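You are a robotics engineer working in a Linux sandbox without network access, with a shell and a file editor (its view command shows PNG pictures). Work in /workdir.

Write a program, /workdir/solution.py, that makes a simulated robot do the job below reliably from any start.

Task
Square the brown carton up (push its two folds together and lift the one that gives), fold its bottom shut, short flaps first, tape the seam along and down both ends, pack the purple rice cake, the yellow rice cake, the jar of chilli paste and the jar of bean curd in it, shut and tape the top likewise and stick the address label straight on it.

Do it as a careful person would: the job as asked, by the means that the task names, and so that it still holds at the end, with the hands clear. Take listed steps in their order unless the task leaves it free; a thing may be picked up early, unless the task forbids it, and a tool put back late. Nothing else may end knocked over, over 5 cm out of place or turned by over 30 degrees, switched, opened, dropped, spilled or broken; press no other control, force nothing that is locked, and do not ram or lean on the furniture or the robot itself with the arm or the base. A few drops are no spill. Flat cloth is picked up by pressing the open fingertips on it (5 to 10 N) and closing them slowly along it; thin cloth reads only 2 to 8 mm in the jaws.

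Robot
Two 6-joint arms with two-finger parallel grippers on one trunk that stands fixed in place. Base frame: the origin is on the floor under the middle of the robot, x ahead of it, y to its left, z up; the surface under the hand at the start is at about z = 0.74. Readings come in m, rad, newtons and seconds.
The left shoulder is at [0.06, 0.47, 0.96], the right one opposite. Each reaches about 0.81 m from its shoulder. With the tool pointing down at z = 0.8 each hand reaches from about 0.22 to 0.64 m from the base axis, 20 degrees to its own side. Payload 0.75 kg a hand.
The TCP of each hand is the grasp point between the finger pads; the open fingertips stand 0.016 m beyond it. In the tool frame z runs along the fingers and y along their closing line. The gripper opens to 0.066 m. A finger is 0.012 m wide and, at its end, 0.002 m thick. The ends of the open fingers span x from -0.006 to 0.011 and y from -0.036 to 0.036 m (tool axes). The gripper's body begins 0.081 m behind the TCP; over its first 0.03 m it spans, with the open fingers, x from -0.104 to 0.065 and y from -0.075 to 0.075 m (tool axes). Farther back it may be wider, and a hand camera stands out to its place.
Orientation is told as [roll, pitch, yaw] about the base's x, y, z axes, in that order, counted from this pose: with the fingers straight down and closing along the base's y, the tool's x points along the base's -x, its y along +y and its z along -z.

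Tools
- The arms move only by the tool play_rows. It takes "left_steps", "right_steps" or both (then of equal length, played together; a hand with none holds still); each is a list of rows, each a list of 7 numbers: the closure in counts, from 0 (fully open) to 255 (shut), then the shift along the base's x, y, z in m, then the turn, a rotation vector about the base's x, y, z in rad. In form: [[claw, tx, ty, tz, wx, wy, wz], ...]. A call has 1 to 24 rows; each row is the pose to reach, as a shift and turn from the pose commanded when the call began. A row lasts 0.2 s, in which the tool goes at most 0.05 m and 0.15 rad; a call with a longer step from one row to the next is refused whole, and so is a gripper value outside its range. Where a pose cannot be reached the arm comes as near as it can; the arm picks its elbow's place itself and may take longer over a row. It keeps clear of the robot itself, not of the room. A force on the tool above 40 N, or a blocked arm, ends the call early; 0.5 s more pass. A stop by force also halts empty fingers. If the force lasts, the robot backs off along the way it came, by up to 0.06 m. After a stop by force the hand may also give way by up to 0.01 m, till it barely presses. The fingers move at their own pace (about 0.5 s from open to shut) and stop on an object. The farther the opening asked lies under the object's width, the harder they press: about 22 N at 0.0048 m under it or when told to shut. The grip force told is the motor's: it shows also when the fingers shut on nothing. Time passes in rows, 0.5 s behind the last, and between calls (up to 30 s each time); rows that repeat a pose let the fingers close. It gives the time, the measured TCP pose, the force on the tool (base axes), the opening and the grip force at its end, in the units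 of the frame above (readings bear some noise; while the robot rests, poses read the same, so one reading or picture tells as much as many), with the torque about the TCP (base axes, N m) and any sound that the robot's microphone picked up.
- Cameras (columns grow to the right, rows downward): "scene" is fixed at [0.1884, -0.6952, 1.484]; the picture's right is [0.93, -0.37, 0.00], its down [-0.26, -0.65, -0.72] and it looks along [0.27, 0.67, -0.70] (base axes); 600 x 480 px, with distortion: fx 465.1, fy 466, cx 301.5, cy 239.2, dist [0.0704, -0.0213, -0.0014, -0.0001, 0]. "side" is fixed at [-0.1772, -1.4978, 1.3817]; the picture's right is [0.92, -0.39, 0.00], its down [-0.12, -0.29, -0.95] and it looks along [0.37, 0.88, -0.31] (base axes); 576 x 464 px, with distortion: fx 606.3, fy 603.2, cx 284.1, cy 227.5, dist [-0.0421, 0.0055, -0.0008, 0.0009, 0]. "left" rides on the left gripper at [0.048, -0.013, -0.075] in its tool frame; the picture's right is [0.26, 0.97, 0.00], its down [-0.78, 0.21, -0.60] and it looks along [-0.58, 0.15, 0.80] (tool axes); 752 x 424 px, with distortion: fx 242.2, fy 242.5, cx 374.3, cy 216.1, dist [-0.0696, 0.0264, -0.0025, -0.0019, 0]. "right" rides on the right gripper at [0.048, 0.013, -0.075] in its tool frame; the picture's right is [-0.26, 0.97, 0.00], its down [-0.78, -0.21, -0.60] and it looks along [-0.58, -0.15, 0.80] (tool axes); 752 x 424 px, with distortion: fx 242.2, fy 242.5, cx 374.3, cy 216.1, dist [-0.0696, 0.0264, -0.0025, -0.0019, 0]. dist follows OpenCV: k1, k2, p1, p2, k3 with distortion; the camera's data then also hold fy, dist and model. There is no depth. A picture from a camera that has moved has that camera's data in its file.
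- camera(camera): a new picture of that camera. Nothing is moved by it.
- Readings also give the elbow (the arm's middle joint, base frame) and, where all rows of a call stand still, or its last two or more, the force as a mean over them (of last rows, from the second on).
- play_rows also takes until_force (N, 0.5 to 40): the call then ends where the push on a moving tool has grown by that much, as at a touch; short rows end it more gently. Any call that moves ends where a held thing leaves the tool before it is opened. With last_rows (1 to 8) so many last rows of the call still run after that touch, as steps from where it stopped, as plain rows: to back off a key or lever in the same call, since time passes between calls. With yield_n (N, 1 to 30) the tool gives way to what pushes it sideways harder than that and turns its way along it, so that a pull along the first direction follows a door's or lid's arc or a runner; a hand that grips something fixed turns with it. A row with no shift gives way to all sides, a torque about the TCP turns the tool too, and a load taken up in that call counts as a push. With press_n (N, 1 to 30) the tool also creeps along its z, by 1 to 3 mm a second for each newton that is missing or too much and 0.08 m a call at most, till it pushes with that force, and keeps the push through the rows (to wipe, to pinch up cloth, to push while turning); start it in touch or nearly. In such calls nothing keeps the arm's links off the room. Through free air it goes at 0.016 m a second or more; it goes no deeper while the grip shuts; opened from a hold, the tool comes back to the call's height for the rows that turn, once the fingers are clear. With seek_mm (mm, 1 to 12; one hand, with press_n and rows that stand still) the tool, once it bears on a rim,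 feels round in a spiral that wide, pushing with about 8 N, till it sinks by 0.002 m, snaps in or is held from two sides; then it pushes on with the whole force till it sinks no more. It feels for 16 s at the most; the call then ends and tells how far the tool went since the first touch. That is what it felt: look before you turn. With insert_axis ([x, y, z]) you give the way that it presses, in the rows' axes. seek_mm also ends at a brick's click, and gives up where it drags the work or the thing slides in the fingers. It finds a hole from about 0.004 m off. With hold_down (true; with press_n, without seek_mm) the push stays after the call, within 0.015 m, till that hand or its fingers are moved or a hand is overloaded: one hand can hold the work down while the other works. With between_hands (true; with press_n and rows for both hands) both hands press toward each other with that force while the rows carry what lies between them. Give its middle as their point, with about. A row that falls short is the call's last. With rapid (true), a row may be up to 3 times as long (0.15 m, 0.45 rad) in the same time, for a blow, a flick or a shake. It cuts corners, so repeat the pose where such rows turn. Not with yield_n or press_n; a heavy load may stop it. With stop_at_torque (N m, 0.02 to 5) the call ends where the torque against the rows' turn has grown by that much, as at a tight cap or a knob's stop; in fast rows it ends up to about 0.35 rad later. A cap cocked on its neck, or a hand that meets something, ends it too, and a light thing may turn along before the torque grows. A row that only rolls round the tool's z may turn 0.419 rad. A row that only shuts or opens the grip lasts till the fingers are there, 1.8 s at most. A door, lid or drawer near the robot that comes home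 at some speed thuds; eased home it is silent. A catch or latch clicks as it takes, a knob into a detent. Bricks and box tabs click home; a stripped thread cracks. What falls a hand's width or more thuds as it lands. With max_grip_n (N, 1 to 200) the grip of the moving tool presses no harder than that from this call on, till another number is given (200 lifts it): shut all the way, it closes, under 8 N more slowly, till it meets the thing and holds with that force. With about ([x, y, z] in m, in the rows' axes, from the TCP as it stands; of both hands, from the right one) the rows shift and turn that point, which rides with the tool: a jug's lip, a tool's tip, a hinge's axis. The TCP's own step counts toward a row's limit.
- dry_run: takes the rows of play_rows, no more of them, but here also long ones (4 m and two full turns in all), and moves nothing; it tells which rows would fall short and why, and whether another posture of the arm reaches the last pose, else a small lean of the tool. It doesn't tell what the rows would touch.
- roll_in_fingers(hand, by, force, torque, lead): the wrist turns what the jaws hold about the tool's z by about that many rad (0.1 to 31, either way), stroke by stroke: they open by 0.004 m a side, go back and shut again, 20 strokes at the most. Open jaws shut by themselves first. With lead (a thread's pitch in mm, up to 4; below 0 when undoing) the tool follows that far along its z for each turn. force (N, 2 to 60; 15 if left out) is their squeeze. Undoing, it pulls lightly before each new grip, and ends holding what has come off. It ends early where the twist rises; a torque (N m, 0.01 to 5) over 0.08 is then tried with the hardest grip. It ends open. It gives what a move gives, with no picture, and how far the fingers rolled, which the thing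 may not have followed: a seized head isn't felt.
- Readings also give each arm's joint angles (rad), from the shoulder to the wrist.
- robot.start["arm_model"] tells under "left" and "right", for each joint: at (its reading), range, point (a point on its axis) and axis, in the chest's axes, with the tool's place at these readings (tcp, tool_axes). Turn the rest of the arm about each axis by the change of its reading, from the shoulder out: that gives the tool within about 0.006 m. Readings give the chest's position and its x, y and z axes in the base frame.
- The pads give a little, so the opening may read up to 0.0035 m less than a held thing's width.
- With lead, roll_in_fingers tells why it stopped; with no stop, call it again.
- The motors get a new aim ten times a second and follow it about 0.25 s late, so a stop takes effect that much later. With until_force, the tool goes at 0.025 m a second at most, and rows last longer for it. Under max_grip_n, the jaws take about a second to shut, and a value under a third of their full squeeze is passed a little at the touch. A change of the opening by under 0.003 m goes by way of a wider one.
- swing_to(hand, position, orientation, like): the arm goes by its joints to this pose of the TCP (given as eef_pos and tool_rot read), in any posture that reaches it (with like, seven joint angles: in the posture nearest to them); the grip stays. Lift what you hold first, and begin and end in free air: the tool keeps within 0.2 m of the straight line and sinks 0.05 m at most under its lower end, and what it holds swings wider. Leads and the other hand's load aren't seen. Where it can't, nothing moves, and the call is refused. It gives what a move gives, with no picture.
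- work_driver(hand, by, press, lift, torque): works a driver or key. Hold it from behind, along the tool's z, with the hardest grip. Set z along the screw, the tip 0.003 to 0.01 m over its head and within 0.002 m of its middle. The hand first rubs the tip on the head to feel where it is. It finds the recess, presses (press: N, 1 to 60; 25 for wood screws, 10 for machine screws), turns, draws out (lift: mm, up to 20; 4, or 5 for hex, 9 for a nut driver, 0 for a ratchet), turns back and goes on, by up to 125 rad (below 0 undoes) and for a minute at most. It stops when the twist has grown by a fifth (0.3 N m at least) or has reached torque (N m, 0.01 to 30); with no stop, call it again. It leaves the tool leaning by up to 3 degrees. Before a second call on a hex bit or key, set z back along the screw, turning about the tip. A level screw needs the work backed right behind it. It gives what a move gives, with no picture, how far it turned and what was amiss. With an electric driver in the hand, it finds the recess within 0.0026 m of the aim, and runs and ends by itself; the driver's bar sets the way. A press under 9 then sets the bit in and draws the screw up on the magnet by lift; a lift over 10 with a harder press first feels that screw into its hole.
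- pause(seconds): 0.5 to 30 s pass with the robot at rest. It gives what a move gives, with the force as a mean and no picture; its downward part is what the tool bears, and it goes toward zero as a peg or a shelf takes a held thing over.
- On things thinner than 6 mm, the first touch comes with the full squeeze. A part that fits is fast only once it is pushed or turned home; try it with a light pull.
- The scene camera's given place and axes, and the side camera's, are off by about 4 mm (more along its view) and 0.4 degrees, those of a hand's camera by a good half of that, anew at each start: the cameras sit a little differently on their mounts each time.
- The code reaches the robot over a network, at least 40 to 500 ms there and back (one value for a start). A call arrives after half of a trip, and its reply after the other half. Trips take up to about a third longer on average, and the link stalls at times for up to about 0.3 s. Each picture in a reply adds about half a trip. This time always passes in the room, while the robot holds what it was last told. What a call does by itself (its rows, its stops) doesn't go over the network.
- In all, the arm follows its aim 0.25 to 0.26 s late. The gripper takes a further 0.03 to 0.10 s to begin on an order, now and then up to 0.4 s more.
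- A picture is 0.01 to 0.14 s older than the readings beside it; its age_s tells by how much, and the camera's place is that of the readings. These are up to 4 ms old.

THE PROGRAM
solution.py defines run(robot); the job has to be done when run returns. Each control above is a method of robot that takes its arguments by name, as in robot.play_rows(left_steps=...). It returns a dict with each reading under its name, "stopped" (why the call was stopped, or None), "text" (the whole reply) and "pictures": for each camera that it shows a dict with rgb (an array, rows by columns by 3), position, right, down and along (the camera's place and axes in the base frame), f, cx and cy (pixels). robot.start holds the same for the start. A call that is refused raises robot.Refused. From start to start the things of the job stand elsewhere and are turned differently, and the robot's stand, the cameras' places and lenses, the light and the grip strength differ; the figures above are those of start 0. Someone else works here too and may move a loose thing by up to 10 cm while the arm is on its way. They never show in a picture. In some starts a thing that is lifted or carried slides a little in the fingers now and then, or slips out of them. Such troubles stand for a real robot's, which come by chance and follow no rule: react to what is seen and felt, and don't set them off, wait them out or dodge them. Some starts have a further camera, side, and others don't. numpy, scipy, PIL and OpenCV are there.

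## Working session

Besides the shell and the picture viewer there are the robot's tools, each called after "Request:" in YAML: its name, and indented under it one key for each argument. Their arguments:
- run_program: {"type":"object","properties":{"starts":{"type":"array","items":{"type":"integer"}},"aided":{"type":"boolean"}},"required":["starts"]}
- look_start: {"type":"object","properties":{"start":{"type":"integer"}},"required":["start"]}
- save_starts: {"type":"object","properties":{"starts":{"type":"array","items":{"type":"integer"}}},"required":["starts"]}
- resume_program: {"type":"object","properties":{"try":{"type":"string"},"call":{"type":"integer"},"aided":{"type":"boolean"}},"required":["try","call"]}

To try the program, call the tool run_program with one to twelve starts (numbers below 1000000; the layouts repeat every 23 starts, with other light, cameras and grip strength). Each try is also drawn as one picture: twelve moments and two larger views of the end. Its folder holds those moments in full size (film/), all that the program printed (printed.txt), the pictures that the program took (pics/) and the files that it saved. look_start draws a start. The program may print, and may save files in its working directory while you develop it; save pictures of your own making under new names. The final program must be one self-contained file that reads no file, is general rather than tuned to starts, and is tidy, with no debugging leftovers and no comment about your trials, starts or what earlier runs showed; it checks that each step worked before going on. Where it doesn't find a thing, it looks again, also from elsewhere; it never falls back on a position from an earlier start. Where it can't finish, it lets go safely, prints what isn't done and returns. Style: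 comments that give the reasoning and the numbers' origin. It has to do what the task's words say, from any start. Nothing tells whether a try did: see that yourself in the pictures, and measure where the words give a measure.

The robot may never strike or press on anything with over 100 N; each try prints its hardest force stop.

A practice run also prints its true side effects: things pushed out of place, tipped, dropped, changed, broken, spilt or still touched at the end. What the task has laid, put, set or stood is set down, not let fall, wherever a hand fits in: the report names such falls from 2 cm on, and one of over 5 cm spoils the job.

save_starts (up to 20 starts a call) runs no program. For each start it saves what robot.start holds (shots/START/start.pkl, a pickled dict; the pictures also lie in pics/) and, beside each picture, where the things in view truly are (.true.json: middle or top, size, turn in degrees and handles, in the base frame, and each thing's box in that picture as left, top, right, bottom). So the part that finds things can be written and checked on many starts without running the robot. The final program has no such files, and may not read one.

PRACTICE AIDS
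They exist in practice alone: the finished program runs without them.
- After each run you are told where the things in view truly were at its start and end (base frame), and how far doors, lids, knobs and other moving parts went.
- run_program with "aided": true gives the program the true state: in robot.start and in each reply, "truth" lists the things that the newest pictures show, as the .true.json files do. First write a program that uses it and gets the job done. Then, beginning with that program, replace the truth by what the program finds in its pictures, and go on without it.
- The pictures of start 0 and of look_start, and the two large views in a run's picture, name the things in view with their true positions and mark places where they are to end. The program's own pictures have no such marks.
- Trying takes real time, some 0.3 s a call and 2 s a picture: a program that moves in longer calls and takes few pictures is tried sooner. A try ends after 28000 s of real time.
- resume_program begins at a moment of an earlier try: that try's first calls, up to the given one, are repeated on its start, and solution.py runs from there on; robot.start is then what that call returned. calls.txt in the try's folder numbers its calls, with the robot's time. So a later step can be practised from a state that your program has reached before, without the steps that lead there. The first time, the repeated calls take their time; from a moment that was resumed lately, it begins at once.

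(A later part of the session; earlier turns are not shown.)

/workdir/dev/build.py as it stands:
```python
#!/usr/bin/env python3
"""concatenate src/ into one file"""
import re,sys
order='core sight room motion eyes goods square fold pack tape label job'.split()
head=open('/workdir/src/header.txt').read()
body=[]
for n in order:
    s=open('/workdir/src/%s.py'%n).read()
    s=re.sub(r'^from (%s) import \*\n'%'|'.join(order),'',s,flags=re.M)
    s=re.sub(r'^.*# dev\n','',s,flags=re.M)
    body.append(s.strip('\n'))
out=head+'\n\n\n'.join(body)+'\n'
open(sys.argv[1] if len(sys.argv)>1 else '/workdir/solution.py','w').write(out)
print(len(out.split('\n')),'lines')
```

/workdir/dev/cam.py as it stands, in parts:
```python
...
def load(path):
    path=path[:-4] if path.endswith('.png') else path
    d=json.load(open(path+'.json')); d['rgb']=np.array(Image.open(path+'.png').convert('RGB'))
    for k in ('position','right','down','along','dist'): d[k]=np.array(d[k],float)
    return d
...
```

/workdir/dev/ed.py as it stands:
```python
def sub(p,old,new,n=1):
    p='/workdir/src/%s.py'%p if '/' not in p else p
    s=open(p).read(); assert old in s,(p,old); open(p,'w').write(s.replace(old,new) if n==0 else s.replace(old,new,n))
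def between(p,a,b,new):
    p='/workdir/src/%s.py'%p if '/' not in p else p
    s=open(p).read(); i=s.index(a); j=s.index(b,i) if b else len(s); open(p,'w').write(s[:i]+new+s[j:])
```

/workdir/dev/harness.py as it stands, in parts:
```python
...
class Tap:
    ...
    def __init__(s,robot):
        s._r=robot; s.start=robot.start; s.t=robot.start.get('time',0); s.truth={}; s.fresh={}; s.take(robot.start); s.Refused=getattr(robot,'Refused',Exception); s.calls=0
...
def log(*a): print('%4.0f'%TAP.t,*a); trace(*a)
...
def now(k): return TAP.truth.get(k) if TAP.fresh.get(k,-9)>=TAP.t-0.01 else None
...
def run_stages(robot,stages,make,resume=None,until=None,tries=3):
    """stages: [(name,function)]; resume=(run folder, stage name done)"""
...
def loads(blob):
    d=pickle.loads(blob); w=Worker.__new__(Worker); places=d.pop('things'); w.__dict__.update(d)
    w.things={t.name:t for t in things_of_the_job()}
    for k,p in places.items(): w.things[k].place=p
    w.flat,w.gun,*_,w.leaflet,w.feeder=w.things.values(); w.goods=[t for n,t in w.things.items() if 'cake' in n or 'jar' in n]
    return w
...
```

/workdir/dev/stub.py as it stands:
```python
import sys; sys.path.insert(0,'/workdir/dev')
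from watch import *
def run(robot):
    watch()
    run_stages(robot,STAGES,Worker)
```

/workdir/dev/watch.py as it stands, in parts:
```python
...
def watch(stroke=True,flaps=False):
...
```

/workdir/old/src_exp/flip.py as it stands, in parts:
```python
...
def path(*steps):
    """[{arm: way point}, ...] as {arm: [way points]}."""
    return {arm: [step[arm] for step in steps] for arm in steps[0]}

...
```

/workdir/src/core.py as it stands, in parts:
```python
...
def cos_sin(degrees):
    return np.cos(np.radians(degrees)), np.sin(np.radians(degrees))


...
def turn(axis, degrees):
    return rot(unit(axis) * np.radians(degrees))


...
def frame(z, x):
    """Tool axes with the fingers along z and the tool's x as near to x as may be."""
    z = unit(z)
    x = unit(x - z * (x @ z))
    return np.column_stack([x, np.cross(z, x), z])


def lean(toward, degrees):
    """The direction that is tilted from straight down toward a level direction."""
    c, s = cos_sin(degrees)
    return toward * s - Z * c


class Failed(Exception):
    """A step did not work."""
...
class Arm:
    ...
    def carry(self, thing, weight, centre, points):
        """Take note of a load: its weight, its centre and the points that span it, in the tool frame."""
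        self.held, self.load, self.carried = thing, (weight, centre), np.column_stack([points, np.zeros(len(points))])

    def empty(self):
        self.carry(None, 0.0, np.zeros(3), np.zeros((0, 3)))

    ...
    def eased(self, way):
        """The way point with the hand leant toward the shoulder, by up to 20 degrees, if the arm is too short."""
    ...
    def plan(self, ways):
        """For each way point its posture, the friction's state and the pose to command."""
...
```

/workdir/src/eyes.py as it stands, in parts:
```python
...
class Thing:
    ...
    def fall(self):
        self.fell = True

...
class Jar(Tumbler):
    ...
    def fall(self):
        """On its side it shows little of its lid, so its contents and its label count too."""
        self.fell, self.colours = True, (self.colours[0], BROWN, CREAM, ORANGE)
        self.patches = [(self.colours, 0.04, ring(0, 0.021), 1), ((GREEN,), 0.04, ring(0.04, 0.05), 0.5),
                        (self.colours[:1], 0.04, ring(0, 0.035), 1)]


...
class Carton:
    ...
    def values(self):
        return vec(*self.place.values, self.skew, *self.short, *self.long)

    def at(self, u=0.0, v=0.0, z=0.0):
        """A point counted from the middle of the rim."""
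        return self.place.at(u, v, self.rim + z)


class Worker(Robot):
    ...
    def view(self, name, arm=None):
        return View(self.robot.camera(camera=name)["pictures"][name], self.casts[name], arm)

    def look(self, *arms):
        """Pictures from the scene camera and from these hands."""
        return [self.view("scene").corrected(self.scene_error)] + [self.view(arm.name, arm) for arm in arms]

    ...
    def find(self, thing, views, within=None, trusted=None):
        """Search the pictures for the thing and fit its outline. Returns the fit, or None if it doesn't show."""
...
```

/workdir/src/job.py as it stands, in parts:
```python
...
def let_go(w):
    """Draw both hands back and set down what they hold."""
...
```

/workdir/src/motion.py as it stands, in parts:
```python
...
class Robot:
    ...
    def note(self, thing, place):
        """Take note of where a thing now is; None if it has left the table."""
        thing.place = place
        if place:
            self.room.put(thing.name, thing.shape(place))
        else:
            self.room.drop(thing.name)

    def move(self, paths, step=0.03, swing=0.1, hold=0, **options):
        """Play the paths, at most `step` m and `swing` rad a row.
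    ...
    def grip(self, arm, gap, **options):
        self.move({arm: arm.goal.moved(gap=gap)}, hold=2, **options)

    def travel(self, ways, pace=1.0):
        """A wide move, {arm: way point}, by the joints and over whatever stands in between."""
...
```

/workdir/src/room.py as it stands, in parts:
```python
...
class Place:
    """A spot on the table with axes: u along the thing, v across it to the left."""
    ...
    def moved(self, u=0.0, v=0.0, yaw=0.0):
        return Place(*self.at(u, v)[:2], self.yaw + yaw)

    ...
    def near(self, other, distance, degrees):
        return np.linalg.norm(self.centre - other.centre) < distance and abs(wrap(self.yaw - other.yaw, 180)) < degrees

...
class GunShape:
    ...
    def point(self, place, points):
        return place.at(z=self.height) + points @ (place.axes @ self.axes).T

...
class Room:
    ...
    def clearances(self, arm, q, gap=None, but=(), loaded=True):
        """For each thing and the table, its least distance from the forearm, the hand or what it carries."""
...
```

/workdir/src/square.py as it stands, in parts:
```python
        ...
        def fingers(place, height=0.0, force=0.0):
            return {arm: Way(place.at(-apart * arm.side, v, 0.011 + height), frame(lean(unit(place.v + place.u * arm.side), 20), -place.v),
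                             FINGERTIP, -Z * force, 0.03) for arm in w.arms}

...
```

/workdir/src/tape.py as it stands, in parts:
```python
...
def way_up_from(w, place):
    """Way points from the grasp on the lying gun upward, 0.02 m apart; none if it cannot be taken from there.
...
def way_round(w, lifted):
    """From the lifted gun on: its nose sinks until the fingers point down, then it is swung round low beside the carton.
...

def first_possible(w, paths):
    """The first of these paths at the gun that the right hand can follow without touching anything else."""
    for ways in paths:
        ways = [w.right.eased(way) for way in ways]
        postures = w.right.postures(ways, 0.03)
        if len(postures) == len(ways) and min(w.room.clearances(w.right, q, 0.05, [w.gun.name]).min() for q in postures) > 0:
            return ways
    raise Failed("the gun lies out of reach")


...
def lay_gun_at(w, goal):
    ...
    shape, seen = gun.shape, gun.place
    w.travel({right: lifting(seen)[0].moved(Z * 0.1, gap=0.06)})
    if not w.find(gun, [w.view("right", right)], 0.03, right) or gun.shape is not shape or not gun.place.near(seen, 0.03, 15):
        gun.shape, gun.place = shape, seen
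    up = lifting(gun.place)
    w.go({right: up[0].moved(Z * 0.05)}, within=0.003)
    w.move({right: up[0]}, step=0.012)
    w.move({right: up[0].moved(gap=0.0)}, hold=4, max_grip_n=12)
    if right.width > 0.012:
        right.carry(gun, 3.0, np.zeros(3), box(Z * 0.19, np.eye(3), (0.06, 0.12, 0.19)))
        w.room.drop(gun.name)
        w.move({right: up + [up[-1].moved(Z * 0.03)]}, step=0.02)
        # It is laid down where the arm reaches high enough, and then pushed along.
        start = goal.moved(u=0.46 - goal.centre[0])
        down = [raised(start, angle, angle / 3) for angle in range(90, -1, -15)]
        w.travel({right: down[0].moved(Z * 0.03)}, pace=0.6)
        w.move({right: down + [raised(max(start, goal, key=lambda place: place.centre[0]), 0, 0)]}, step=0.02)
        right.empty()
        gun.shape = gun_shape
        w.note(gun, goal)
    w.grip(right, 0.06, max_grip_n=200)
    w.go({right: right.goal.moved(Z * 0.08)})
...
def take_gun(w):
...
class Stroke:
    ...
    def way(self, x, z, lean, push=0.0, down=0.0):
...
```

View /workdir/pics/t.png

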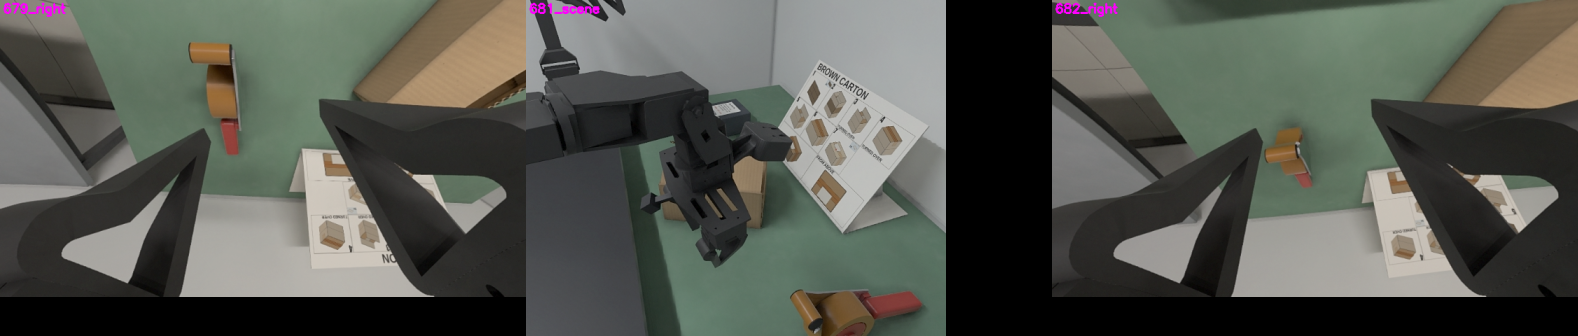

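```bash
cd /workdir && sed -n '/^GUN = /,/^def [a-z_]*shape/p' src/room.py | head -60; sed -n '/^def frame/,/^def /p' src/core.py; sed -n '/^class Room/,$p' src/room.py
```

```text
GUN = gun_parts()


class GunShape:
    """The gun on the table, rolled about its handle and with its nose raised by so many degrees."""

    def __init__(self, roll, pitch):
        self.roll, self.axes = roll, turn(Y, -pitch) @ turn(X, roll)
        self.height = -(np.vstack(GUN) @ self.axes[2]).min()

    def point(self, place, points):
        return place.at(z=self.height) + points @ (place.axes @ self.axes).T

    def __call__(self, place):
        return [self.point(place, points) for points in GUN]


# It can rest on its plate, on its hub and on its edges; the angles are those of its hull's faces.
GUN_POSES = [GunShape(*angles) for angles in ((0, 0), (180, 0), (90, 7), (-90, 21), (-90, -50))]
gun_shape = GUN_POSES[0]


def label_shape(place):
def frame(z, x):
    """Tool axes with the fingers along z and the tool's x as near to x as may be."""
    z = unit(z)
    x = unit(x - z * (x @ z))
    return np.column_stack([x, np.cross(z, x), z])


def lean(toward, degrees):
class Room:
    """What the arms have to keep clear of: convex parts by name."""

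    def __init__(self):
        self.faces = {}
        self.put("slab", [SLAB])

    def plus(self, name, parts):
        """A copy of the room with one thing more, or in another place."""
        room = copy.copy(self)
        room.faces = dict(self.faces)
        room.put(name, parts)
        return room

    def put(self, name, parts):
        self.faces[name] = [ConvexHull(points).equations for points in parts]

    def drop(self, name):
        self.faces.pop(name, None)

    def distances(self, points, but=()):
        """For each thing, how far each point is from it at the least."""
        return np.array([np.min([(points @ faces[:, :3].T + faces[:, 3]).max(axis=1) for faces in parts], axis=0)
                         for name, parts in self.faces.items() if name not in but])

    def clearances(self, arm, q, gap=None, but=(), loaded=True):
        """For each thing and the table, its least distance from the forearm, the hand or what it carries."""
        p, R, places, _ = arm.fk(q)
        finger = FINGER_BALLS + vec(0, (arm.gap if gap is None else gap) / 2, 0, 0)
        balls = np.vstack([HAND_BALLS, finger, finger * vec(1, -1, 1, 1), arm.carried[:None if loaded else 0]])
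        points = np.vstack([p + balls[:, :3] @ R.T, np.linspace(places[3], places[2], 6)[1:]])
        distances = np.vstack([self.distances(points, but), points[:, 2] - TABLE + 0.02])
        return (distances - np.append(balls[:, 3], [0.032] * 5)).min(axis=1)

    def room_for(self, arm, ways, but=()):
        """The empty hand's least clearance at these way points; -1 if one is out of easy reach."""
        try:
            return min(self.clearances(arm, arm.posture(way, 0.12), way.gap, but, False).min() for way in ways)
        except Failed:
            return -1.0

    def route(self, arm, way, margin=0.03):
        """Postures from the arm's present one to the way point: up, across and down as far as needed."""
        start, end = arm.q_goal, arm.posture(arm.eased(way))

        def lifted(q, height):
            p, R, places, _ = arm.fk(q)
            wrist = places[3] + Z * height - arm.shoulder
            room = np.sqrt(max(0.585 ** 2 - wrist[2] ** 2, 0)) / np.hypot(*wrist[:2])
            return arm.nearest(p + Z * height - wrist * vec(1, 1, 0) * max(1 - room, 0), R, q) if height else q

        def shortfall(a, b, *ends):
            """By how much the leg comes nearer to any thing than the margin, or than its fixed ends are to that thing."""
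            least = np.min([self.clearances(arm, q) for q in np.linspace(a, b, int(np.abs(b - a).max() / 0.06) + 2)], axis=0)
            wanted = np.min([0 * least + margin] + [self.clearances(arm, q) - 0.003 for q in ends], axis=0)
            return max((wanted - least).max(), 0)

        heights = (0, 0.04, 0.08, 0.13, 0.19, 0.26)
        ups, downs = ([(h, top, shortfall(q, top, q)) for h in heights for top in [lifted(q, h)] if top is not None]
                      for q in (start, end))
        best = (np.inf, None)
        for (h0, q0, miss0), (h1, q1, miss1) in sorted(itertools.product(ups, downs), key=lambda pair: pair[0][0] + pair[1][0]):
            if miss0 + miss1 < best[0]:
                miss = miss0 + miss1 + shortfall(q0, q1, *[q for h, q in ((h0, q0), (h1, q1)) if not h])
                best = min(best, (miss + 0.002 * (h0 + h1) * (miss > 0), [start, q0, q1, end]), key=lambda entry: entry[0])
        self.miss = best[0]  # dev
        return best[1]
```

```bash
cd /workdir && python3 - <<'E'
import sys; sys.path.insert(0,'dev')
from ed import *
between('tape','def first_possible(w, paths):','    if right.width > 0.012:\n        right.carry(gun, 3.0','''def grip_fallen_gun(w, paths):
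    """Of the paths(place), choose the first that touches nothing else, and grip the gun lightly where it begins."""
    gun, right = w.gun, w.right

    def first_possible():
        for ways in paths(gun.place):
            ways = [right.eased(way) for way in ways]
            postures = right.postures(ways, 0.03)
            if len(postures) == len(ways) and min(w.room.clearances(right, q, 0.05, [gun.name]).min() for q in postures) > 0:
                return ways
        raise Failed("the gun lies out of reach")

    shape, seen = gun.shape, gun.place
    w.travel({right: first_possible()[0].moved(Z * 0.1, gap=FULL_OPENING)})
    if not w.find(gun, [w.view("right", right)], 0.03, right) or gun.shape is not shape or not gun.place.near(seen, 0.03, 15):
        gun.shape, gun.place = shape, seen
    ways = first_possible()
    w.go({right: ways[0].moved(Z * 0.05)}, within=0.003)
    w.move({right: ways[0]}, step=0.012)
    w.move({right: ways[0].moved(gap=0.0)}, hold=4, max_grip_n=12)
    return ways


def tip_gun_over(w):
    """A gun that stands on its edge is rolled over by its handle until it falls; onto its plate, if the hand has room."""
    gun, right, plate = w.gun, w.right, np.sign(w.gun.shape.roll)

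    def rolling(place):
        for side, tilt, face in itertools.product((plate, -plate), (0, 20, -20), (1, -1)):
            edge, R = place.at(v=side * GUN_HEIGHT), frame(lean(place.u, tilt), place.u * face)
            yield [Way(edge + over @ (gun.shape.point(place, HANDLE) - edge), over @ R)
                   for angle in range(0, 51, 10) for over in [turn(place.u, -side * angle)]]

    ways = grip_fallen_gun(w, rolling)
    w.move({right: ways[1:]}, step=0.012)
    w.grip(right, 0.05, max_grip_n=200)
    w.move({right: ways[-1].moved(ways[-1].R[:, 2] * -0.05)}, step=0.015)
    gun.shape = gun_shape


def lay_gun_at(w, goal):
    """Lifted by the end of its handle in a light grip, the gun hangs; from there it is laid down on its plate."""
    gun, right = w.gun, w.right
    # -1 if it lies on its hub: it then goes end over end.
    face = cos_sin(gun.shape.roll)[0]

    def raised(place, angle, tilt, face=1.0):
        """The gun turns about its nose, 0.15 m ahead of its middle and 0.285 m from the fingers."""
        c, s = cos_sin(angle)
        return Way(place.at(0.15 - 0.285 * c + GUN_HEIGHT * s, HANDLE[1] * face, 0.285 * s + GUN_HEIGHT * c),
                   place.axes @ frame(lean(X, tilt), -X * face))

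    def lifting(place):
        for askew, tilt in itertools.product((0, 12, -12), (0, 20, -20, 35, -35)):
            ways = [raised(place, angle, tilt * (1 - angle / 90), face) for angle in range(0, 91, 15)]
            yield [Way(way.p, turn(Z, askew) @ way.R) for way in ways]

    up = grip_fallen_gun(w, lifting)
''')
E
cat > dev/t_tip.py <<'E'
import sys,pickle; sys.path[:0]=['/workdir/dev','/workdir/src']
import harness, tape
from tape import *
w=harness.loads(pickle.load(open('/workdir/runs/091_start57/marks.pkl','rb'))['top'][1])
class Stop(Exception): pass
def trav(ways,**k): raise Stop
w.travel=trav
rng=np.random.default_rng(0)
for pose in GUN_POSES:
    n=0; bad=[]
    for k in range(40):
        w.gun.shape=pose; p=Place(rng.uniform(.38,.58),rng.uniform(-.55,-.3),rng.uniform(-180,180)); w.gun.place=p
        try: tip_gun_over(w) if abs(pose.roll)==90 else lay_gun_at(w,w.plan.gun)
        except Stop: n+=1
        except Failed: bad.append(p.values.round(2).tolist())
    print(pose.roll,n,bad[:8])
E
python3 dev/t_tip.py
```

```text
0 37 [[0.5, -0.37, 15.7], [0.58, -0.38, 54.17], [0.56, -0.49, 44.35]]
180 37 [[0.57, -0.46, 18.94], [0.56, -0.35, 60.44], [0.53, -0.53, -37.77]]
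90 40 []
-90 40 []
-90 37 [[0.43, -0.33, -82.57], [0.45, -0.49, -78.54], [0.44, -0.33, -84.35]]
```

```bash
cd /workdir && python3 - <<'E'
import sys; sys.path.insert(0,'dev')
from ed import *
between('tape','    def lifting(place):','    up = grip_fallen_gun','''    def lifting(place):
        """Meanwhile the nose is drawn to where the arm reaches high enough."""
        back = X * min(0.56 - place.at(0.15)[0], 0)
        for askew, tilt in itertools.product((0, 12, -12), (0, 20, -20, 35, -35)):
            yield [Way(way.p + back * t, turn(Z, askew) @ way.R)
                   for t in np.linspace(0, 1, 7) for way in [raised(place, 90 * t, tilt * (1 - t), face)]]

''')
sub('tape',"        # It is laid down where the arm reaches high enough, and then pushed along.\n","        # Likewise it is laid down nearby, and then pushed along.\n")
E
python3 dev/t_tip.py
cat > solution.py <<'F'
import sys; sys.path.insert(0,'/workdir/dev')
from watch import *
import harness, job
def run(robot):
    watch()
    def prepare(w):
        for a in w.arms:
            t=a.twist; a.__init__(a.name,robot.start); a.twist=t; a.gap=min(a.width,FULL_OPENING)
        w.note(w.gun,Place(0.55,-0.24,w.gun.place.yaw)); w.gun.fall(); log('goal',w.plan.gun.values)
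    def dropper(k):
        def stage(w):
            take_gun(w); log('taken',k)
            r=w.right; ways=way_round(w,way_up_from(w,w.plan.gun)[-1])
            if k==1: w.go({r:ways[-2:1:-1]},swing=0.13)
            if k==2: w.go({r:ways[-2:0:-1]},swing=0.13)
            try: w.grip(r,0.066)
            except Failed: pass
            if r.held: w.note(w.gun,Place(*r.point(r.load[1])[:2],w.gun.place.yaw)); w.gun.fall(); r.empty()
            job.let_go(w); w.look(r); log('dropped',now('red tape gun') and (now('red tape gun')['centre'],now('red tape gun')['yaw'],now('red tape gun')['tilt']))
        return stage
    run_stages(robot,[('top',None)]+[('drop%d'%k,dropper(k)) for k in range(2)]+[('right',right_the_gun)],Worker,resume=('runs/091_start57','top',prepare),tries=2)
F
```

```text
0 40 []
180 40 []
90 40 []
-90 40 []
-90 37 [[0.43, -0.33, -82.57], [0.45, -0.49, -78.54], [0.44, -0.33, -84.35]]
```

Request:
resume_program:
  try: "runs/091_start57"
  call: 552
  aided: true

```text
start 57: the program ran to its end; ended at 1398 s after 130 calls; force stops 0; side effects: none; picture: runs/095_start57/film.png
truly, at the start (base frame, m): brown carton middle [0.354, -0.01, 0.742], turned -72.0 degrees; purple rice cake middle [0.327, 0.215, 0.758], turned 73.0 degrees; brown carton inside top [0.307, -0.025, 0.828], turned -72.0 degrees; yellow rice cake middle [0.289, 0.351, 0.758], turned 104.0 degrees; jar of chilli paste middle [0.463, 0.211, 0.769], turned 165.0 degrees; jar of bean curd middle [0.542, 0.175, 0.769], turned 178.0 degrees; address label middle [0.523, 0.341, 0.815], turned -84.0 degrees; brown carton left wall middle [0.344, 0.023, 0.749], turned to 2.0 degrees (shut 90.0, open 0.0); brown carton left bottom flap middle [0.253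, -0.005, 0.749], turned to 0.0 degrees (shut 90.0, open 0.0); brown carton front bottom flap middle [0.26, -0.04, 0.742], turned to 0.0 degrees (shut 90.0, open 0.0); brown carton back wall middle [0.406, -0.172, 0.752], turned to 178.0 degrees (shut 90.0, open 0.0); brown carton left top flap middle [0.434, 0.052, 0.749], turned to 0.0 degrees (shut 90.0, open 0.0); brown carton front top flap middle [0.449, 0.02, 0.742], turned to 0.0 degrees (shut 90.0, open 0.0); brown carton back bottom flap middle [0.312, -0.202, 0.752], turned to 0.0 degrees (shut 90.0, open 0.0); brown carton back top flap middle [0.5, -0.142, 0.752], turned to 0.0 degrees (shut 90.0, open 0.0); brown carton right wall middle [0.417, -0.206, 0.745], turned to 2.0 degrees (shut 90.0, open 0.0)
truly, at the end (base frame, m): brown carton middle [0.361, -0.095, 0.797], turned 153.0 degrees; jar of chilli paste middle [0.453, -0.091, 0.776], turned 88.0 degrees; jar of bean curd middle [0.483, -0.015, 0.776], turned -163.0 degrees; address label middle [0.523, 0.341, 0.815], turned -84.0 degrees; red tape gun middle [0.512, -0.352, 0.769], turned 7.0 degrees; brown carton front top flap middle [0.377, -0.065, 0.88], turned to 51.6 degrees (shut 90.0, open 0.0); brown carton left top flap middle [0.47, -0.054, 0.851], turned to 87.9 degrees (shut 90.0, open 0.0); brown carton left wall middle [0.508, -0.074, 0.797], turned to 89.3 degrees (shut 90.0, open 0.0); brown carton right top flap middle [0.33, 0.019, 0.851], turned to 88.0 degrees (shut 90.0, open 0.0); brown carton back top flap middle [0.423, 0.029, 0.879], turned to 53.3 degrees (shut 90.0, open 0.0); brown carton front bottom flap middle [0.381, -0.057, 0.742], turned to 90.0 degrees (shut 90.0, open 0.0); brown carton left bottom flap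 middle [0.47, -0.054, 0.745], turned to 89.7 degrees (shut 90.0, open 0.0); brown carton right wall middle [0.292, 0.039, 0.797], turned to 89.3 degrees (shut 90.0, open 0.0)
truly, parts that move: brown carton left wall turns from 90 (shut) to 0 (open) degrees: 2 at the start, 2 to 89.3 on the way, 89.3 at the end; brown carton left bottom flap turns from 90 (shut) to 0 (open) degrees: 0 at the start, 0 to 89.7 on the way, 89.7 at the end; brown carton front bottom flap turns from 90 (shut) to 0 (open) degrees: 0 at the start, 0 to 90 on the way, 90 at the end; brown carton back wall turns from 90 (shut) to 0 (open) degrees: 178 at the start, 90.7 to 178 on the way, 90.7 at the end; brown carton left top flap turns from 90 (shut) to 0 (open) degrees: 0 at the start, 0 to 87.9 on the way, 87.9 at the end; brown carton front top flap turns from 90 (shut) to 0 (open) degrees: 0 at the start, 0 to 51.6 on the way, 51.6 at the end; brown carton back bottom flap turns from 90 (shut) to 0 (open) degrees: 0 at the start, 0 to 0 on the way, 0 at the end; brown carton back top flap turns from 90 (shut) to 0 (open) degrees: 0 at the start, 0 to 53.3 on the way, 53.3 at the end
1032 goal [ 0.504 -0.343  1.434]
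1110 find tape gun [  0.55  -0.39 156.06] err -3,13,-4 178/0.84
1170 find tape gun [ 0.5  -0.33 11.39] err -1,17,4 88/0.99
1196 taken 0
1206 dropped ([0.5, -0.567, 0.767], -141.0, 176)
drop0@560 1209 find tape gun NOT FOUND [   0.5     -0.567 -141.   ]
1220 find tape gun [   0.51   -0.61 -142.07] err 11,-40,-1 131/1.00
1300 find tape gun [ 0.5  -0.34 10.53] err -2,12,4 73/0.76
1307 find tape gun [ 0.5  -0.34 11.15] err -1,17,4 87/0.99
1332 taken 1
1346 dropped ([0.441, -0.443, 0.769], 77.0, 0)
drop1@623 right@643
```

```bash
cd /workdir && cp dev/stub.py solution.py && rm -rf old/src_096 && cp -r src old/src_096 && python3 dev/build.py /tmp/built.py && python3 -m pyflakes /tmp/built.py 2>&1 | head; wc /tmp/built.py
```

```text
2548 lines
python3.13: No module named pyflakes
  2547  16086 127874 /tmp/built.py
```

Request:
run_program:
  starts: [60,63,65,67,68,71,72,73,74,76,77,78]
  aided: true

```text
start 60: the program ran to its end; ended at 977 s after 593 calls; force stops 0; side effects: none; picture: runs/096_start60/film.png
truly, at the start (base frame, m): brown carton middle [0.369, -0.099, 0.742], turned -96.0 degrees; purple rice cake middle [0.296, 0.112, 0.758], turned 103.0 degrees; brown carton inside top [0.319, -0.094, 0.828], turned -96.0 degrees; yellow rice cake middle [0.406, 0.332, 0.758], turned 145.0 degrees; jar of chilli paste middle [0.331, 0.205, 0.769], turned -95.0 degrees; jar of bean curd middle [0.616, 0.048, 0.769], turned 50.0 degrees; address label middle [0.56, 0.173, 0.815], turned -64.0 degrees; brown carton left wall middle [0.372, -0.064, 0.749], turned to 2.0 degrees (shut 90.0, open 0.0); brown carton left bottom flap middle [0.278, -0.055, 0.749], turned to 0.0 degrees (shut 90.0, open 0.0); brown carton front bottom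 flap middle [0.27, -0.089, 0.742], turned to 0.0 degrees (shut 90.0, open 0.0); brown carton left top flap middle [0.467, -0.074, 0.749], turned to 0.0 degrees (shut 90.0, open 0.0); brown carton front top flap middle [0.467, -0.109, 0.742], turned to 0.0 degrees (shut 90.0, open 0.0); brown carton back wall middle [0.352, -0.268, 0.752], turned to 178.0 degrees (shut 90.0, open 0.0); brown carton back bottom flap middle [0.253, -0.258, 0.752], turned to 0.0 degrees (shut 90.0, open 0.0); brown carton back top flap middle [0.45, -0.278, 0.752], turned to 0.0 degrees (shut 90.0, open 0.0); brown carton right wall middle [0.348, -0.304, 0.745], turned to 2.0 degrees (shut 90.0, open 0.0)
truly, at the end (base frame, m): brown carton middle [0.32, -0.128, 0.881], turned -35.0 degrees; purple rice cake middle [0.538, 0.32, 0.758], turned 146.0 degrees; brown carton inside top [0.369, -0.057, 0.931], turned -35.0 degrees; yellow rice cake middle [0.406, 0.332, 0.758], turned 145.0 degrees; jar of chilli paste middle [0.331, 0.205, 0.769], turned -95.0 degrees; jar of bean curd middle [0.29, 0.33, 0.769], turned -41.0 degrees; address label middle [0.559, 0.174, 0.815], turned -65.0 degrees; brown carton left bottom flap middle [0.306, -0.014, 0.929], turned to 95.8 degrees (shut 90.0, open 0.0); brown carton right bottom flap middle [0.437, -0.102, 0.932], turned to 92.0 degrees (shut 90.0, open 0.0); brown carton left wall middle [0.271, 0.011, 0.881], turned to 88.3 degrees (shut 90.0, open 0.0); brown carton right wall middle [0.472, -0.128, 0.881], turned to 88.3 degrees (shut 90.0, open 0.0); brown carton front bottom flap middle [0.345, -0.093, 0.937], turned to 90.5 degrees (shut 90.0, open 0.0); brown carton back bottom flap middle [0.398, -0.024, 0.937], turned to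 90.1 degrees (shut 90.0, open 0.0); brown carton back wall middle [0.423, 0.011, 0.881], turned to 91.7 degrees (shut 90.0, open 0.0); brown carton left top flap middle [0.271, 0.011, 0.787], turned to -0.0 degrees (shut 90.0, open 0.0); brown carton right top flap middle [0.471, -0.128, 0.787], turned to 0.1 degrees (shut 90.0, open 0.0)
truly, parts that move: brown carton left wall turns from 90 (shut) to 0 (open) degrees: 2 at the start, 2 to 135 on the way, 88.3 at the end; brown carton left bottom flap turns from 90 (shut) to 0 (open) degrees: 0 at the start, -1.1 to 159.2 on the way, 95.8 at the end; brown carton front bottom flap turns from 90 (shut) to 0 (open) degrees: 0 at the start, -64.7 to 90.5 on the way, 90.5 at the end; brown carton left top flap turns from 90 (shut) to 0 (open) degrees: 0 at the start, 0 to 0 on the way, -0 at the end; brown carton front top flap turns from 90 (shut) to 0 (open) degrees: 0 at the start, -1.4 to 4.6 on the way, 0.1 at the end; brown carton back wall turns from 90 (shut) to 0 (open) degrees: 178 at the start, 45 to 178 on the way, 91.7 at the end; brown carton back bottom flap turns from 90 (shut) to 0 (open) degrees: 0 at the start, -24.4 to 90.4 on the way, 90.1 at the end; brown carton back top flap turns from 90 (shut) to 0 (open) degrees: 0 at the start, -0.9 to 6.7 on the way, 1.9 at the end
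survey@7 clear@32 square@100 stand@116  252 route of right short by 12 mm in ['fold_bottom', 'drag_by_flap']
 279    flaps start_short_flaps:134 ('12,6', -1) 90 bbf=-12 bw=86 fbf=-29 lbf=76 ltf=-0 lw=94 rbf=70 rtf=0 rw=94
bottom@202  374 find tape gun [ 0.53 -0.49  4.16] err 9,19,3 107/0.82
 376 find tape gun [ 0.53 -0.49  4.33] err 10,23,3 87/0.68
 381 find tape gun [ 0.53 -0.49  4.37] err 11,21,3 133/0.94
 555 bare ['-122,-12', '-122,-30', '-122,-46']
 555 (tape_shut:383) the tape leaves a part of the seam bare
 555 FAILED in tape1  tape:383
 579 find tape gun [ 0.54 -0.5   1.29] err 8,23,2 102/0.72
 581 find tape gun [ 0.55 -0.5   1.3 ] err 12,23,2 89/0.68
 584 find tape gun [ 0.55 -0.5   1.86] err 12,19,3 116/0.98
 761 bare ['-122,-12', '-122,-30', '-122,-46']
 761 (tape_shut:383) the tape leaves a part of the seam bare
 761 FAILED in tape1  tape:383
 786 find tape gun [ 0.55 -0.5  -5.06] err 10,23,2 105/0.74
 789 find tape gun [ 0.55 -0.5  -5.73] err 12,21,1 89/0.68
 794 find tape gun [ 0.55 -0.51 -4.58] err 12,20,2 114/0.97
 975 bare ['-122,-12', '-122,-30', '-122,-46']
 975 (tape_shut:383) the tape leaves a part of the seam bare
 975 FAILED in tape1  tape:383

start 63: the program ran to its end; ended at 1113 s after 606 calls; force stops 0; side effects: none; picture: runs/096_start63/film.png
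truly, at the start (base frame, m): brown carton middle [0.378, -0.017, 0.742], turned -89.0 degrees; purple rice cake middle [0.331, 0.167, 0.758], turned -99.0 degrees; brown carton inside top [0.328, -0.018, 0.828], turned -89.0 degrees; yellow rice cake middle [0.396, 0.318, 0.758], turned 19.0 degrees; jar of chilli paste middle [0.281, 0.266, 0.769], turned 91.0 degrees; jar of bean curd middle [0.555, 0.161, 0.769], turned -144.0 degrees; address label middle [0.571, 0.286, 0.815], turned -77.0 degrees; brown carton left wall middle [0.377, 0.018, 0.749], turned to 2.0 degrees (shut 90.0, open 0.0); brown carton front bottom flap middle [0.279, -0.019, 0.742], turned to 0.0 degrees (shut 90.0, open 0.0); brown carton left bottom flap middle [0.282, 0.016, 0.749], turned to 0.0 degrees (shut 90.0, open 0.0); brown carton back wall middle [0.382, -0.187, 0.752], turned to 178.0 degrees (shut 90.0, open 0.0); brown carton back bottom flap middle [0.283, -0.189, 0.752], turned to 0.0 degrees (shut 90.0, open 0.0); brown carton front top flap middle [0.477, -0.015, 0.742], turned to 0.0 degrees (shut 90.0, open 0.0); brown carton left top flap middle [0.472, 0.02, 0.749], turned to 0.0 degrees (shut 90.0, open 0.0); brown carton right wall middle [0.383, -0.222, 0.745], turned to 2.0 degrees (shut 90.0, open 0.0); brown carton right bottom flap middle [0.288, -0.224, 0.745], turned to -0.0 degrees (shut 90.0, open 0.0)
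truly, at the end (base frame, m): brown carton middle [0.361, -0.102, 0.797], turned 148.0 degrees; purple rice cake middle [0.35, -0.044, 0.765], turned -122.0 degrees; brown carton inside top [0.407, -0.028, 0.748], turned 148.0 degrees; yellow rice cake middle [0.399, 0.02, 0.765], turned 59.0 degrees; jar of chilli paste middle [0.443, -0.109, 0.776], turned 146.0 degrees; jar of bean curd middle [0.497, -0.035, 0.776], turned -175.0 degrees; address label middle [0.427, -0.001, 0.855], turned -120.0 degrees; red tape gun middle [0.434, -0.381, 0.769], turned 19.0 degrees; brown carton front top flap middle [0.384, -0.065, 0.853], turned to 90.2 degrees (shut 90.0, open 0.0); brown carton left top flap middle [0.473, -0.069, 0.849], turned to 90.0 degrees (shut 90.0, open 0.0); label feeder middle [0.597, 0.292, 0.777], turned -77.0 degrees
truly, parts that move: brown carton left wall turns from 90 (shut) to 0 (open) degrees: 2 at the start, 2 to 135 on the way, 89.4 at the end; brown carton front bottom flap turns from 90 (shut) to 0 (open) degrees: 0 at the start, -60.3 to 90.4 on the way, 90 at the end; brown carton left bottom flap turns from 90 (shut) to 0 (open) degrees: 0 at the start, 0 to 155.3 on the way, 89.7 at the end; brown carton back wall turns from 90 (shut) to 0 (open) degrees: 178 at the start, 45 to 178 on the way, 90.6 at the end; brown carton back bottom flap turns from 90 (shut) to 0 (open) degrees: 0 at the start, -28.3 to 90.4 on the way, 90 at the end; brown carton front top flap turns from 90 (shut) to 0 (open) degrees: 0 at the start, -51.5 to 90.3 on the way, 90.2 at the end; brown carton left top flap turns from 90 (shut) to 0 (open) degrees: 0 at the start, 0 to 104.1 on the way, 90 at the end; brown carton right wall turns from 90 (shut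) to 0 (open) degrees: 2 at the start, 2 to 135 on the way, 89.4 at the end
survey@7 clear@29 square@99 stand@121  301    flaps start_short_flaps:134 ('13,3', -1) 90 bbf=-12 bw=87 fbf=-31 lbf=77 ltf=0 lw=93 rbf=81 rtf=1 rw=93
bottom@205 tape1@321 over@334 pack@406 top@434 tape2@559 1068 label ('6,5,1', array([-1.,  0., -6., -8.])) true ('25,41,65', 89, 35)
1073 label ('3,1,-1', array([-1.,  0., -5., -7.])) true ('22,36,62', -89, 36)
1107 label ('4,-3', array([2.])) true ('2,36,0', -88, 0)
label@606

start 65: the program ran to its end; ended at 1262 s after 616 calls; force stops 0; side effects: none; picture: runs/096_start65/film.png
truly, at the start (base frame, m): brown carton middle [0.416, -0.063, 0.742], turned -77.0 degrees; purple rice cake middle [0.325, 0.167, 0.758], turned -92.0 degrees; brown carton inside top [0.367, -0.074, 0.828], turned -77.0 degrees; yellow rice cake middle [0.271, 0.307, 0.758], turned 20.0 degrees; jar of chilli paste middle [0.444, 0.295, 0.769], turned -12.0 degrees; jar of bean curd middle [0.637, 0.161, 0.769], turned 81.0 degrees; address label middle [0.567, 0.285, 0.815], turned -90.0 degrees; brown carton left bottom flap middle [0.315, -0.05, 0.749], turned to 0.0 degrees (shut 90.0, open 0.0); brown carton front bottom flap middle [0.319, -0.085, 0.742], turned to 0.0 degrees (shut 90.0, open 0.0); brown carton left wall middle [0.408, -0.029, 0.749], turned to 2.0 degrees (shut 90.0, open 0.0); brown carton left top flap middle [0.501, -0.008, 0.749], turned to 0.0 degrees (shut 90.0, open 0.0); brown carton back bottom flap middle [0.357, -0.25, 0.752], turned to 0.0 degrees (shut 90.0, open 0.0); brown carton front top flap middle [0.512, -0.041, 0.742], turned to 0.0 degrees (shut 90.0, open 0.0); brown carton back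 wall middle [0.453, -0.229, 0.752], turned to 178.0 degrees (shut 90.0, open 0.0); brown carton right bottom flap middle [0.369, -0.284, 0.745], turned to -0.0 degrees (shut 90.0, open 0.0); label feeder middle [0.593, 0.285, 0.777], turned -90.0 degrees
truly, at the end (base frame, m): brown carton middle [0.339, -0.095, 0.797], turned 148.0 degrees; purple rice cake middle [0.32, -0.041, 0.765], turned -131.0 degrees; brown carton inside top [0.385, -0.022, 0.748], turned 148.0 degrees; yellow rice cake middle [0.373, 0.025, 0.765], turned 54.0 degrees; jar of chilli paste middle [0.421, -0.096, 0.776], turned -22.0 degrees; jar of bean curd middle [0.471, -0.028, 0.776], turned 74.0 degrees; address label middle [0.405, 0.012, 0.855], turned -121.0 degrees; red tape gun middle [0.445, -0.466, 0.769], turned 12.0 degrees; brown carton front top flap middle [0.362, -0.059, 0.853], turned to 90.2 degrees (shut 90.0, open 0.0); brown carton left top flap middle [0.451, -0.064, 0.849], turned to 90.0 degrees (shut 90.0, open 0.0); label feeder middle [0.593, 0.285, 0.777], turned -90.0 degrees; brown carton right top flap middle [0.318, 0.021, 0.849], turned to 90.0 degrees (shut 90.0, open 0.0)
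truly, parts that move: brown carton left bottom flap turns from 90 (shut) to 0 (open) degrees: 0 at the start, 0 to 153.2 on the way, 89.7 at the end; brown carton front bottom flap turns from 90 (shut) to 0 (open) degrees: 0 at the start, -61.4 to 90.3 on the way, 90 at the end; brown carton left wall turns from 90 (shut) to 0 (open) degrees: 2 at the start, 2 to 135 on the way, 89.3 at the end; brown carton left top flap turns from 90 (shut) to 0 (open) degrees: 0 at the start, 0 to 115.7 on the way, 90 at the end; brown carton back bottom flap turns from 90 (shut) to 0 (open) degrees: 0 at the start, -29.5 to 90.4 on the way, 90 at the end; brown carton front top flap turns from 90 (shut) to 0 (open) degrees: 0 at the start, -52.5 to 90.3 on the way, 90.2 at the end; brown carton back wall turns from 90 (shut) to 0 (open) degrees: 178 at the start, 45 to 178 on the way, 90.7 at the end; brown carton right bottom flap turns from 90 (shut) to 0 (open) degrees: -0 at the start, -0 to 153.3 on the way, 89.7 at the end
survey@7 clear@28 square@97 stand@117  356    flaps start_short_flaps:134 ('-3,3', 0) 90 bbf=-13 bw=91 fbf=-32 lbf=79 ltf=0 lw=89 rbf=83 rtf=-0 rw=89
bottom@215  462 find tape gun [ 0.45 -0.47  7.93] err 16,-6,-2 136/0.89
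 465 find tape gun [ 0.45 -0.47  8.75] err 15,-4,-1 107/0.79
 470 find tape gun [ 0.45 -0.47  9.1 ] err 12,-3,-1 135/0.94
tape1@346 over@359 pack@423 top@451  966 find tape gun [ 0.46 -0.47 10.39] err 17,-9,-2 131/0.89
 970 find tape gun [ 0.46 -0.47 11.1 ] err 15,-4,-1 106/0.79
tape2@579 1218 label ('0,0,6', array([-1., -0., -5., -7.])) true ('21,36,66', 89, 35)
1254 label ('-2,3', array([2.])) true ('-1,41,0', -89, 0)
label@616

start 67: the program ran to its end; ended at 1139 s after 649 calls; force stops 0; side effects: none; picture: runs/096_start67/film.png
truly, at the start (base frame, m): brown carton middle [0.455, -0.086, 0.742], turned -87.0 degrees; purple rice cake middle [0.377, 0.2, 0.758], turned -81.0 degrees; brown carton inside top [0.405, -0.089, 0.828], turned -87.0 degrees; yellow rice cake middle [0.333, 0.332, 0.758], turned -78.0 degrees; jar of chilli paste middle [0.309, 0.112, 0.769], turned 42.0 degrees; jar of bean curd middle [0.544, 0.113, 0.769], turned 173.0 degrees; address label middle [0.548, 0.27, 0.815], turned -116.0 degrees; label feeder middle [0.572, 0.259, 0.777], turned -116.0 degrees; brown carton left bottom flap middle [0.358, -0.056, 0.749], turned to 0.0 degrees (shut 90.0, open 0.0); brown carton front bottom flap middle [0.356, -0.092, 0.742], turned to 0.0 degrees (shut 90.0, open 0.0); brown carton left wall middle [0.453, -0.051, 0.749], turned to 2.0 degrees (shut 90.0, open 0.0); brown carton back bottom flap middle [0.365, -0.261, 0.752], turned to 0.0 degrees (shut 90.0, open 0.0); brown carton right bottom flap middle [0.371, -0.296, 0.745], turned to -0.0 degrees (shut 90.0, open 0.0); brown carton back wall middle [0.464, -0.256, 0.752], turned to 178.0 degrees (shut 90.0, open 0.0); brown carton left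 top flap middle [0.547, -0.046, 0.749], turned to 0.0 degrees (shut 90.0, open 0.0); brown carton right wall middle [0.466, -0.291, 0.745], turned to 2.0 degrees (shut 90.0, open 0.0)
truly, at the end (base frame, m): brown carton middle [0.361, -0.104, 0.797], turned 152.0 degrees; purple rice cake middle [0.347, -0.04, 0.765], turned 53.0 degrees; brown carton inside top [0.402, -0.028, 0.748], turned 152.0 degrees; yellow rice cake middle [0.397, 0.022, 0.764], turned 61.0 degrees; jar of chilli paste middle [0.453, -0.106, 0.776], turned 63.0 degrees; jar of bean curd middle [0.491, -0.027, 0.776], turned 145.0 degrees; address label middle [0.422, 0.006, 0.855], turned -118.0 degrees; red tape gun middle [0.503, -0.486, 0.769], turned 33.0 degrees; brown carton front top flap middle [0.382, -0.066, 0.853], turned to 90.2 degrees (shut 90.0, open 0.0); label feeder middle [0.572, 0.259, 0.777], turned -116.0 degrees; brown carton left top flap middle [0.471, -0.065, 0.849], turned to 90.0 degrees (shut 90.0, open 0.0)
truly, parts that move: brown carton left bottom flap turns from 90 (shut) to 0 (open) degrees: 0 at the start, -1.7 to 155.2 on the way, 89.7 at the end; brown carton front bottom flap turns from 90 (shut) to 0 (open) degrees: 0 at the start, -60.7 to 90.4 on the way, 90 at the end; brown carton left wall turns from 90 (shut) to 0 (open) degrees: 2 at the start, 2 to 135 on the way, 89.4 at the end; brown carton back bottom flap turns from 90 (shut) to 0 (open) degrees: 0 at the start, -33.2 to 90.4 on the way, 90 at the end; brown carton right bottom flap turns from 90 (shut) to 0 (open) degrees: -0 at the start, -0 to 154.2 on the way, 89.7 at the end; brown carton back wall turns from 90 (shut) to 0 (open) degrees: 178 at the start, 45 to 178 on the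 way, 90.6 at the end; brown carton left top flap turns from 90 (shut) to 0 (open) degrees: 0 at the start, 0 to 106 on the way, 90 at the end; brown carton right wall turns from 90 (shut) to 0 (open) degrees: 2 at the start, 2 to 135 on the way, 89.4 at the end
survey@7 clear@28 square@103 stand@123  294    flaps start_short_flaps:134 ('9,0', -1) 90 bbf=-15 bw=88 fbf=-31 lbf=76 ltf=0 lw=92 rbf=81 rtf=0 rw=92
 329 route of right short by 16 mm in ['fold_bottom', 'drag_by_flap']
bottom@211 tape1@333 over@347  678 ! put_in:17 stopped in row 14 (left hand): the held thing left the tool; the commanded pose is now the measured one
 678 (put_in:17) the left hand lost what it held
 678 FAILED in pack  pack:44 pack:17
pack@448 top@476 tape2@609 1099 label ('4,0,2', array([ 1.,  0., -8., -3.])) true ('25,39,62', -89, 36)
1134 label ('1,5', array([1.])) true ('2,41,0', -90, 0)
label@649

start 68: the program ran to its end; ended at 1157 s after 637 calls; force stops 0; side effects: none; picture: runs/096_start68/film.png
truly, at the start (base frame, m): brown carton middle [0.424, -0.07, 0.742], turned -76.0 degrees; purple rice cake middle [0.327, 0.154, 0.758], turned -82.0 degrees; brown carton inside top [0.376, -0.082, 0.828], turned -76.0 degrees; yellow rice cake middle [0.345, 0.318, 0.758], turned -163.0 degrees; jar of chilli paste middle [0.239, 0.347, 0.769], turned 41.0 degrees; jar of bean curd middle [0.541, 0.117, 0.769], turned -87.0 degrees; address label middle [0.524, 0.23, 0.815], turned -91.0 degrees; brown carton left bottom flap middle [0.324, -0.059, 0.749], turned to 0.0 degrees (shut 90.0, open 0.0); brown carton front bottom flap middle [0.328, -0.094, 0.742], turned to 0.0 degrees (shut 90.0, open 0.0); brown carton left wall middle [0.416, -0.036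, 0.749], turned to 2.0 degrees (shut 90.0, open 0.0); brown carton left top flap middle [0.508, -0.012, 0.749], turned to 0.0 degrees (shut 90.0, open 0.0); brown carton front top flap middle [0.52, -0.046, 0.742], turned to 0.0 degrees (shut 90.0, open 0.0); brown carton back bottom flap middle [0.37, -0.259, 0.752], turned to 0.0 degrees (shut 90.0, open 0.0); brown carton back wall middle [0.466, -0.234, 0.752], turned to 178.0 degrees (shut 90.0, open 0.0); brown carton right bottom flap middle [0.382, -0.292, 0.745], turned to -0.0 degrees (shut 90.0, open 0.0); brown carton right wall middle [0.475, -0.269, 0.745], turned to 2.0 degrees (shut 90.0, open 0.0)
truly, at the end (base frame, m): brown carton middle [0.363, -0.091, 0.797], turned 153.0 degrees; purple rice cake middle [0.361, -0.043, 0.764], turned -112.0 degrees; brown carton inside top [0.403, -0.014, 0.748], turned 153.0 degrees; yellow rice cake middle [0.4, 0.029, 0.764], turned -108.0 degrees; jar of chilli paste middle [0.463, -0.093, 0.776], turned 135.0 degrees; jar of bean curd middle [0.492, -0.01, 0.776], turned -140.0 degrees; address label middle [0.426, 0.014, 0.855], turned -114.0 degrees; red tape gun middle [0.457, -0.484, 0.769], turned 12.0 degrees; brown carton front top flap middle [0.383, -0.052, 0.853], turned to 90.1 degrees (shut 90.0, open 0.0); label feeder middle [0.55, 0.229, 0.777], turned -91.0 degrees; brown carton right top flap middle [0.332, 0.023, 0.849], turned to 90.0 degrees (shut 90.0, open 0.0)
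truly, parts that move: brown carton left bottom flap turns from 90 (shut) to 0 (open) degrees: 0 at the start, 0 to 152.2 on the way, 89.7 at the end; brown carton front bottom flap turns from 90 (shut) to 0 (open) degrees: 0 at the start, -56.3 to 90.3 on the way, 90 at the end; brown carton left wall turns from 90 (shut) to 0 (open) degrees: 2 at the start, 2 to 97.8 on the way, 89.3 at the end; brown carton left top flap turns from 90 (shut) to 0 (open) degrees: 0 at the start, -2.5 to 98.7 on the way, 90 at the end; brown carton front top flap turns from 90 (shut) to 0 (open) degrees: 0 at the start, -49.6 to 90.3 on the way, 90.1 at the end; brown carton back bottom flap turns from 90 (shut) to 0 (open) degrees: 0 at the start, -36.2 to 90.3 on the way, 90 at the end; brown carton back wall turns from 90 (shut) to 0 (open) degrees: 178 at the start, 45 to 178 on the way, 90.7 at the end; brown carton right bottom flap turns from 90 (shut) to 0 (open) degrees: -0 at the start, -2.5 to 150.4 on the way, 89.7 at the end
survey@7 clear@30 square@96 stand@117  323    flaps start_short_flaps:134 ('-8,-3', -1) 90 bbf=-17 bw=93 fbf=-24 lbf=77 ltf=0 lw=87 rbf=76 rtf=-0 rw=87
 358 route of right short by 15 mm in ['fold_bottom', 'drag_by_flap']
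bottom@227  438 find tape gun [ 0.46 -0.47 12.62] err 13,10,2 117/0.82
 441 find tape gun [ 0.45 -0.47 13.37] err 11,11,2 136/0.97
tape1@348 over@362 pack@434 top@464  892 find tape gun [ 0.47 -0.48 15.08] err 14,7,2 126/0.89
 896 find tape gun [ 0.47 -0.47 14.57] err 14,11,2 100/0.80
 900 find tape gun [ 0.47 -0.47 15.38] err 11,12,2 133/0.96
tape2@591 1113 label ('2,9,-1', array([ 6., -3., -7., -5.])) true ('24,51,58', -83, 37)
1118 label ('4,2,2', array([ 0., -0., -7., -7.])) true ('28,38,63', -88, 36)
1152 label ('8,-2', array([3.])) true ('8,37,0', -87, 0)
label@637

start 71: the program ran to its end; ended at 853 s after 482 calls; force stops 0; side effects: pc tofu is still touched; picture: runs/096_start71/film.png
truly, at the start (base frame, m): brown carton middle [0.395, -0.072, 0.742], turned -88.0 degrees; purple rice cake middle [0.24, 0.118, 0.758], turned -81.0 degrees; brown carton inside top [0.346, -0.074, 0.828], turned -88.0 degrees; yellow rice cake middle [0.298, 0.314, 0.758], turned -73.0 degrees; jar of chilli paste middle [0.257, 0.216, 0.769], turned 61.0 degrees; jar of bean curd middle [0.562, 0.224, 0.769], turned -27.0 degrees; address label middle [0.411, 0.146, 0.815], turned -73.0 degrees; red tape gun middle [0.474, -0.486, 0.769], turned -4.0 degrees; label feeder middle [0.436, 0.154, 0.777], turned -73.0 degrees; brown carton right wall middle [0.401, -0.277, 0.745], turned to 2.0 degrees (shut 90.0, open 0.0); brown carton right bottom flap middle [0.307, -0.28, 0.745], turned to -0.0 degrees (shut 90.0, open 0.0); brown carton back wall middle [0.4, -0.242, 0.752], turned to 178.0 degrees (shut 90.0, open 0.0); brown carton right top flap middle [0.496, -0.274, 0.745], turned to -0.0 degrees (shut 90.0, open 0.0); brown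 carton back bottom flap middle [0.302, -0.245, 0.752], turned to 0.0 degrees (shut 90.0, open 0.0); brown carton back top flap middle [0.499, -0.239, 0.752], turned to 0.0 degrees (shut 90.0, open 0.0); brown carton left bottom flap middle [0.299, -0.04, 0.749], turned to 0.0 degrees (shut 90.0, open 0.0)
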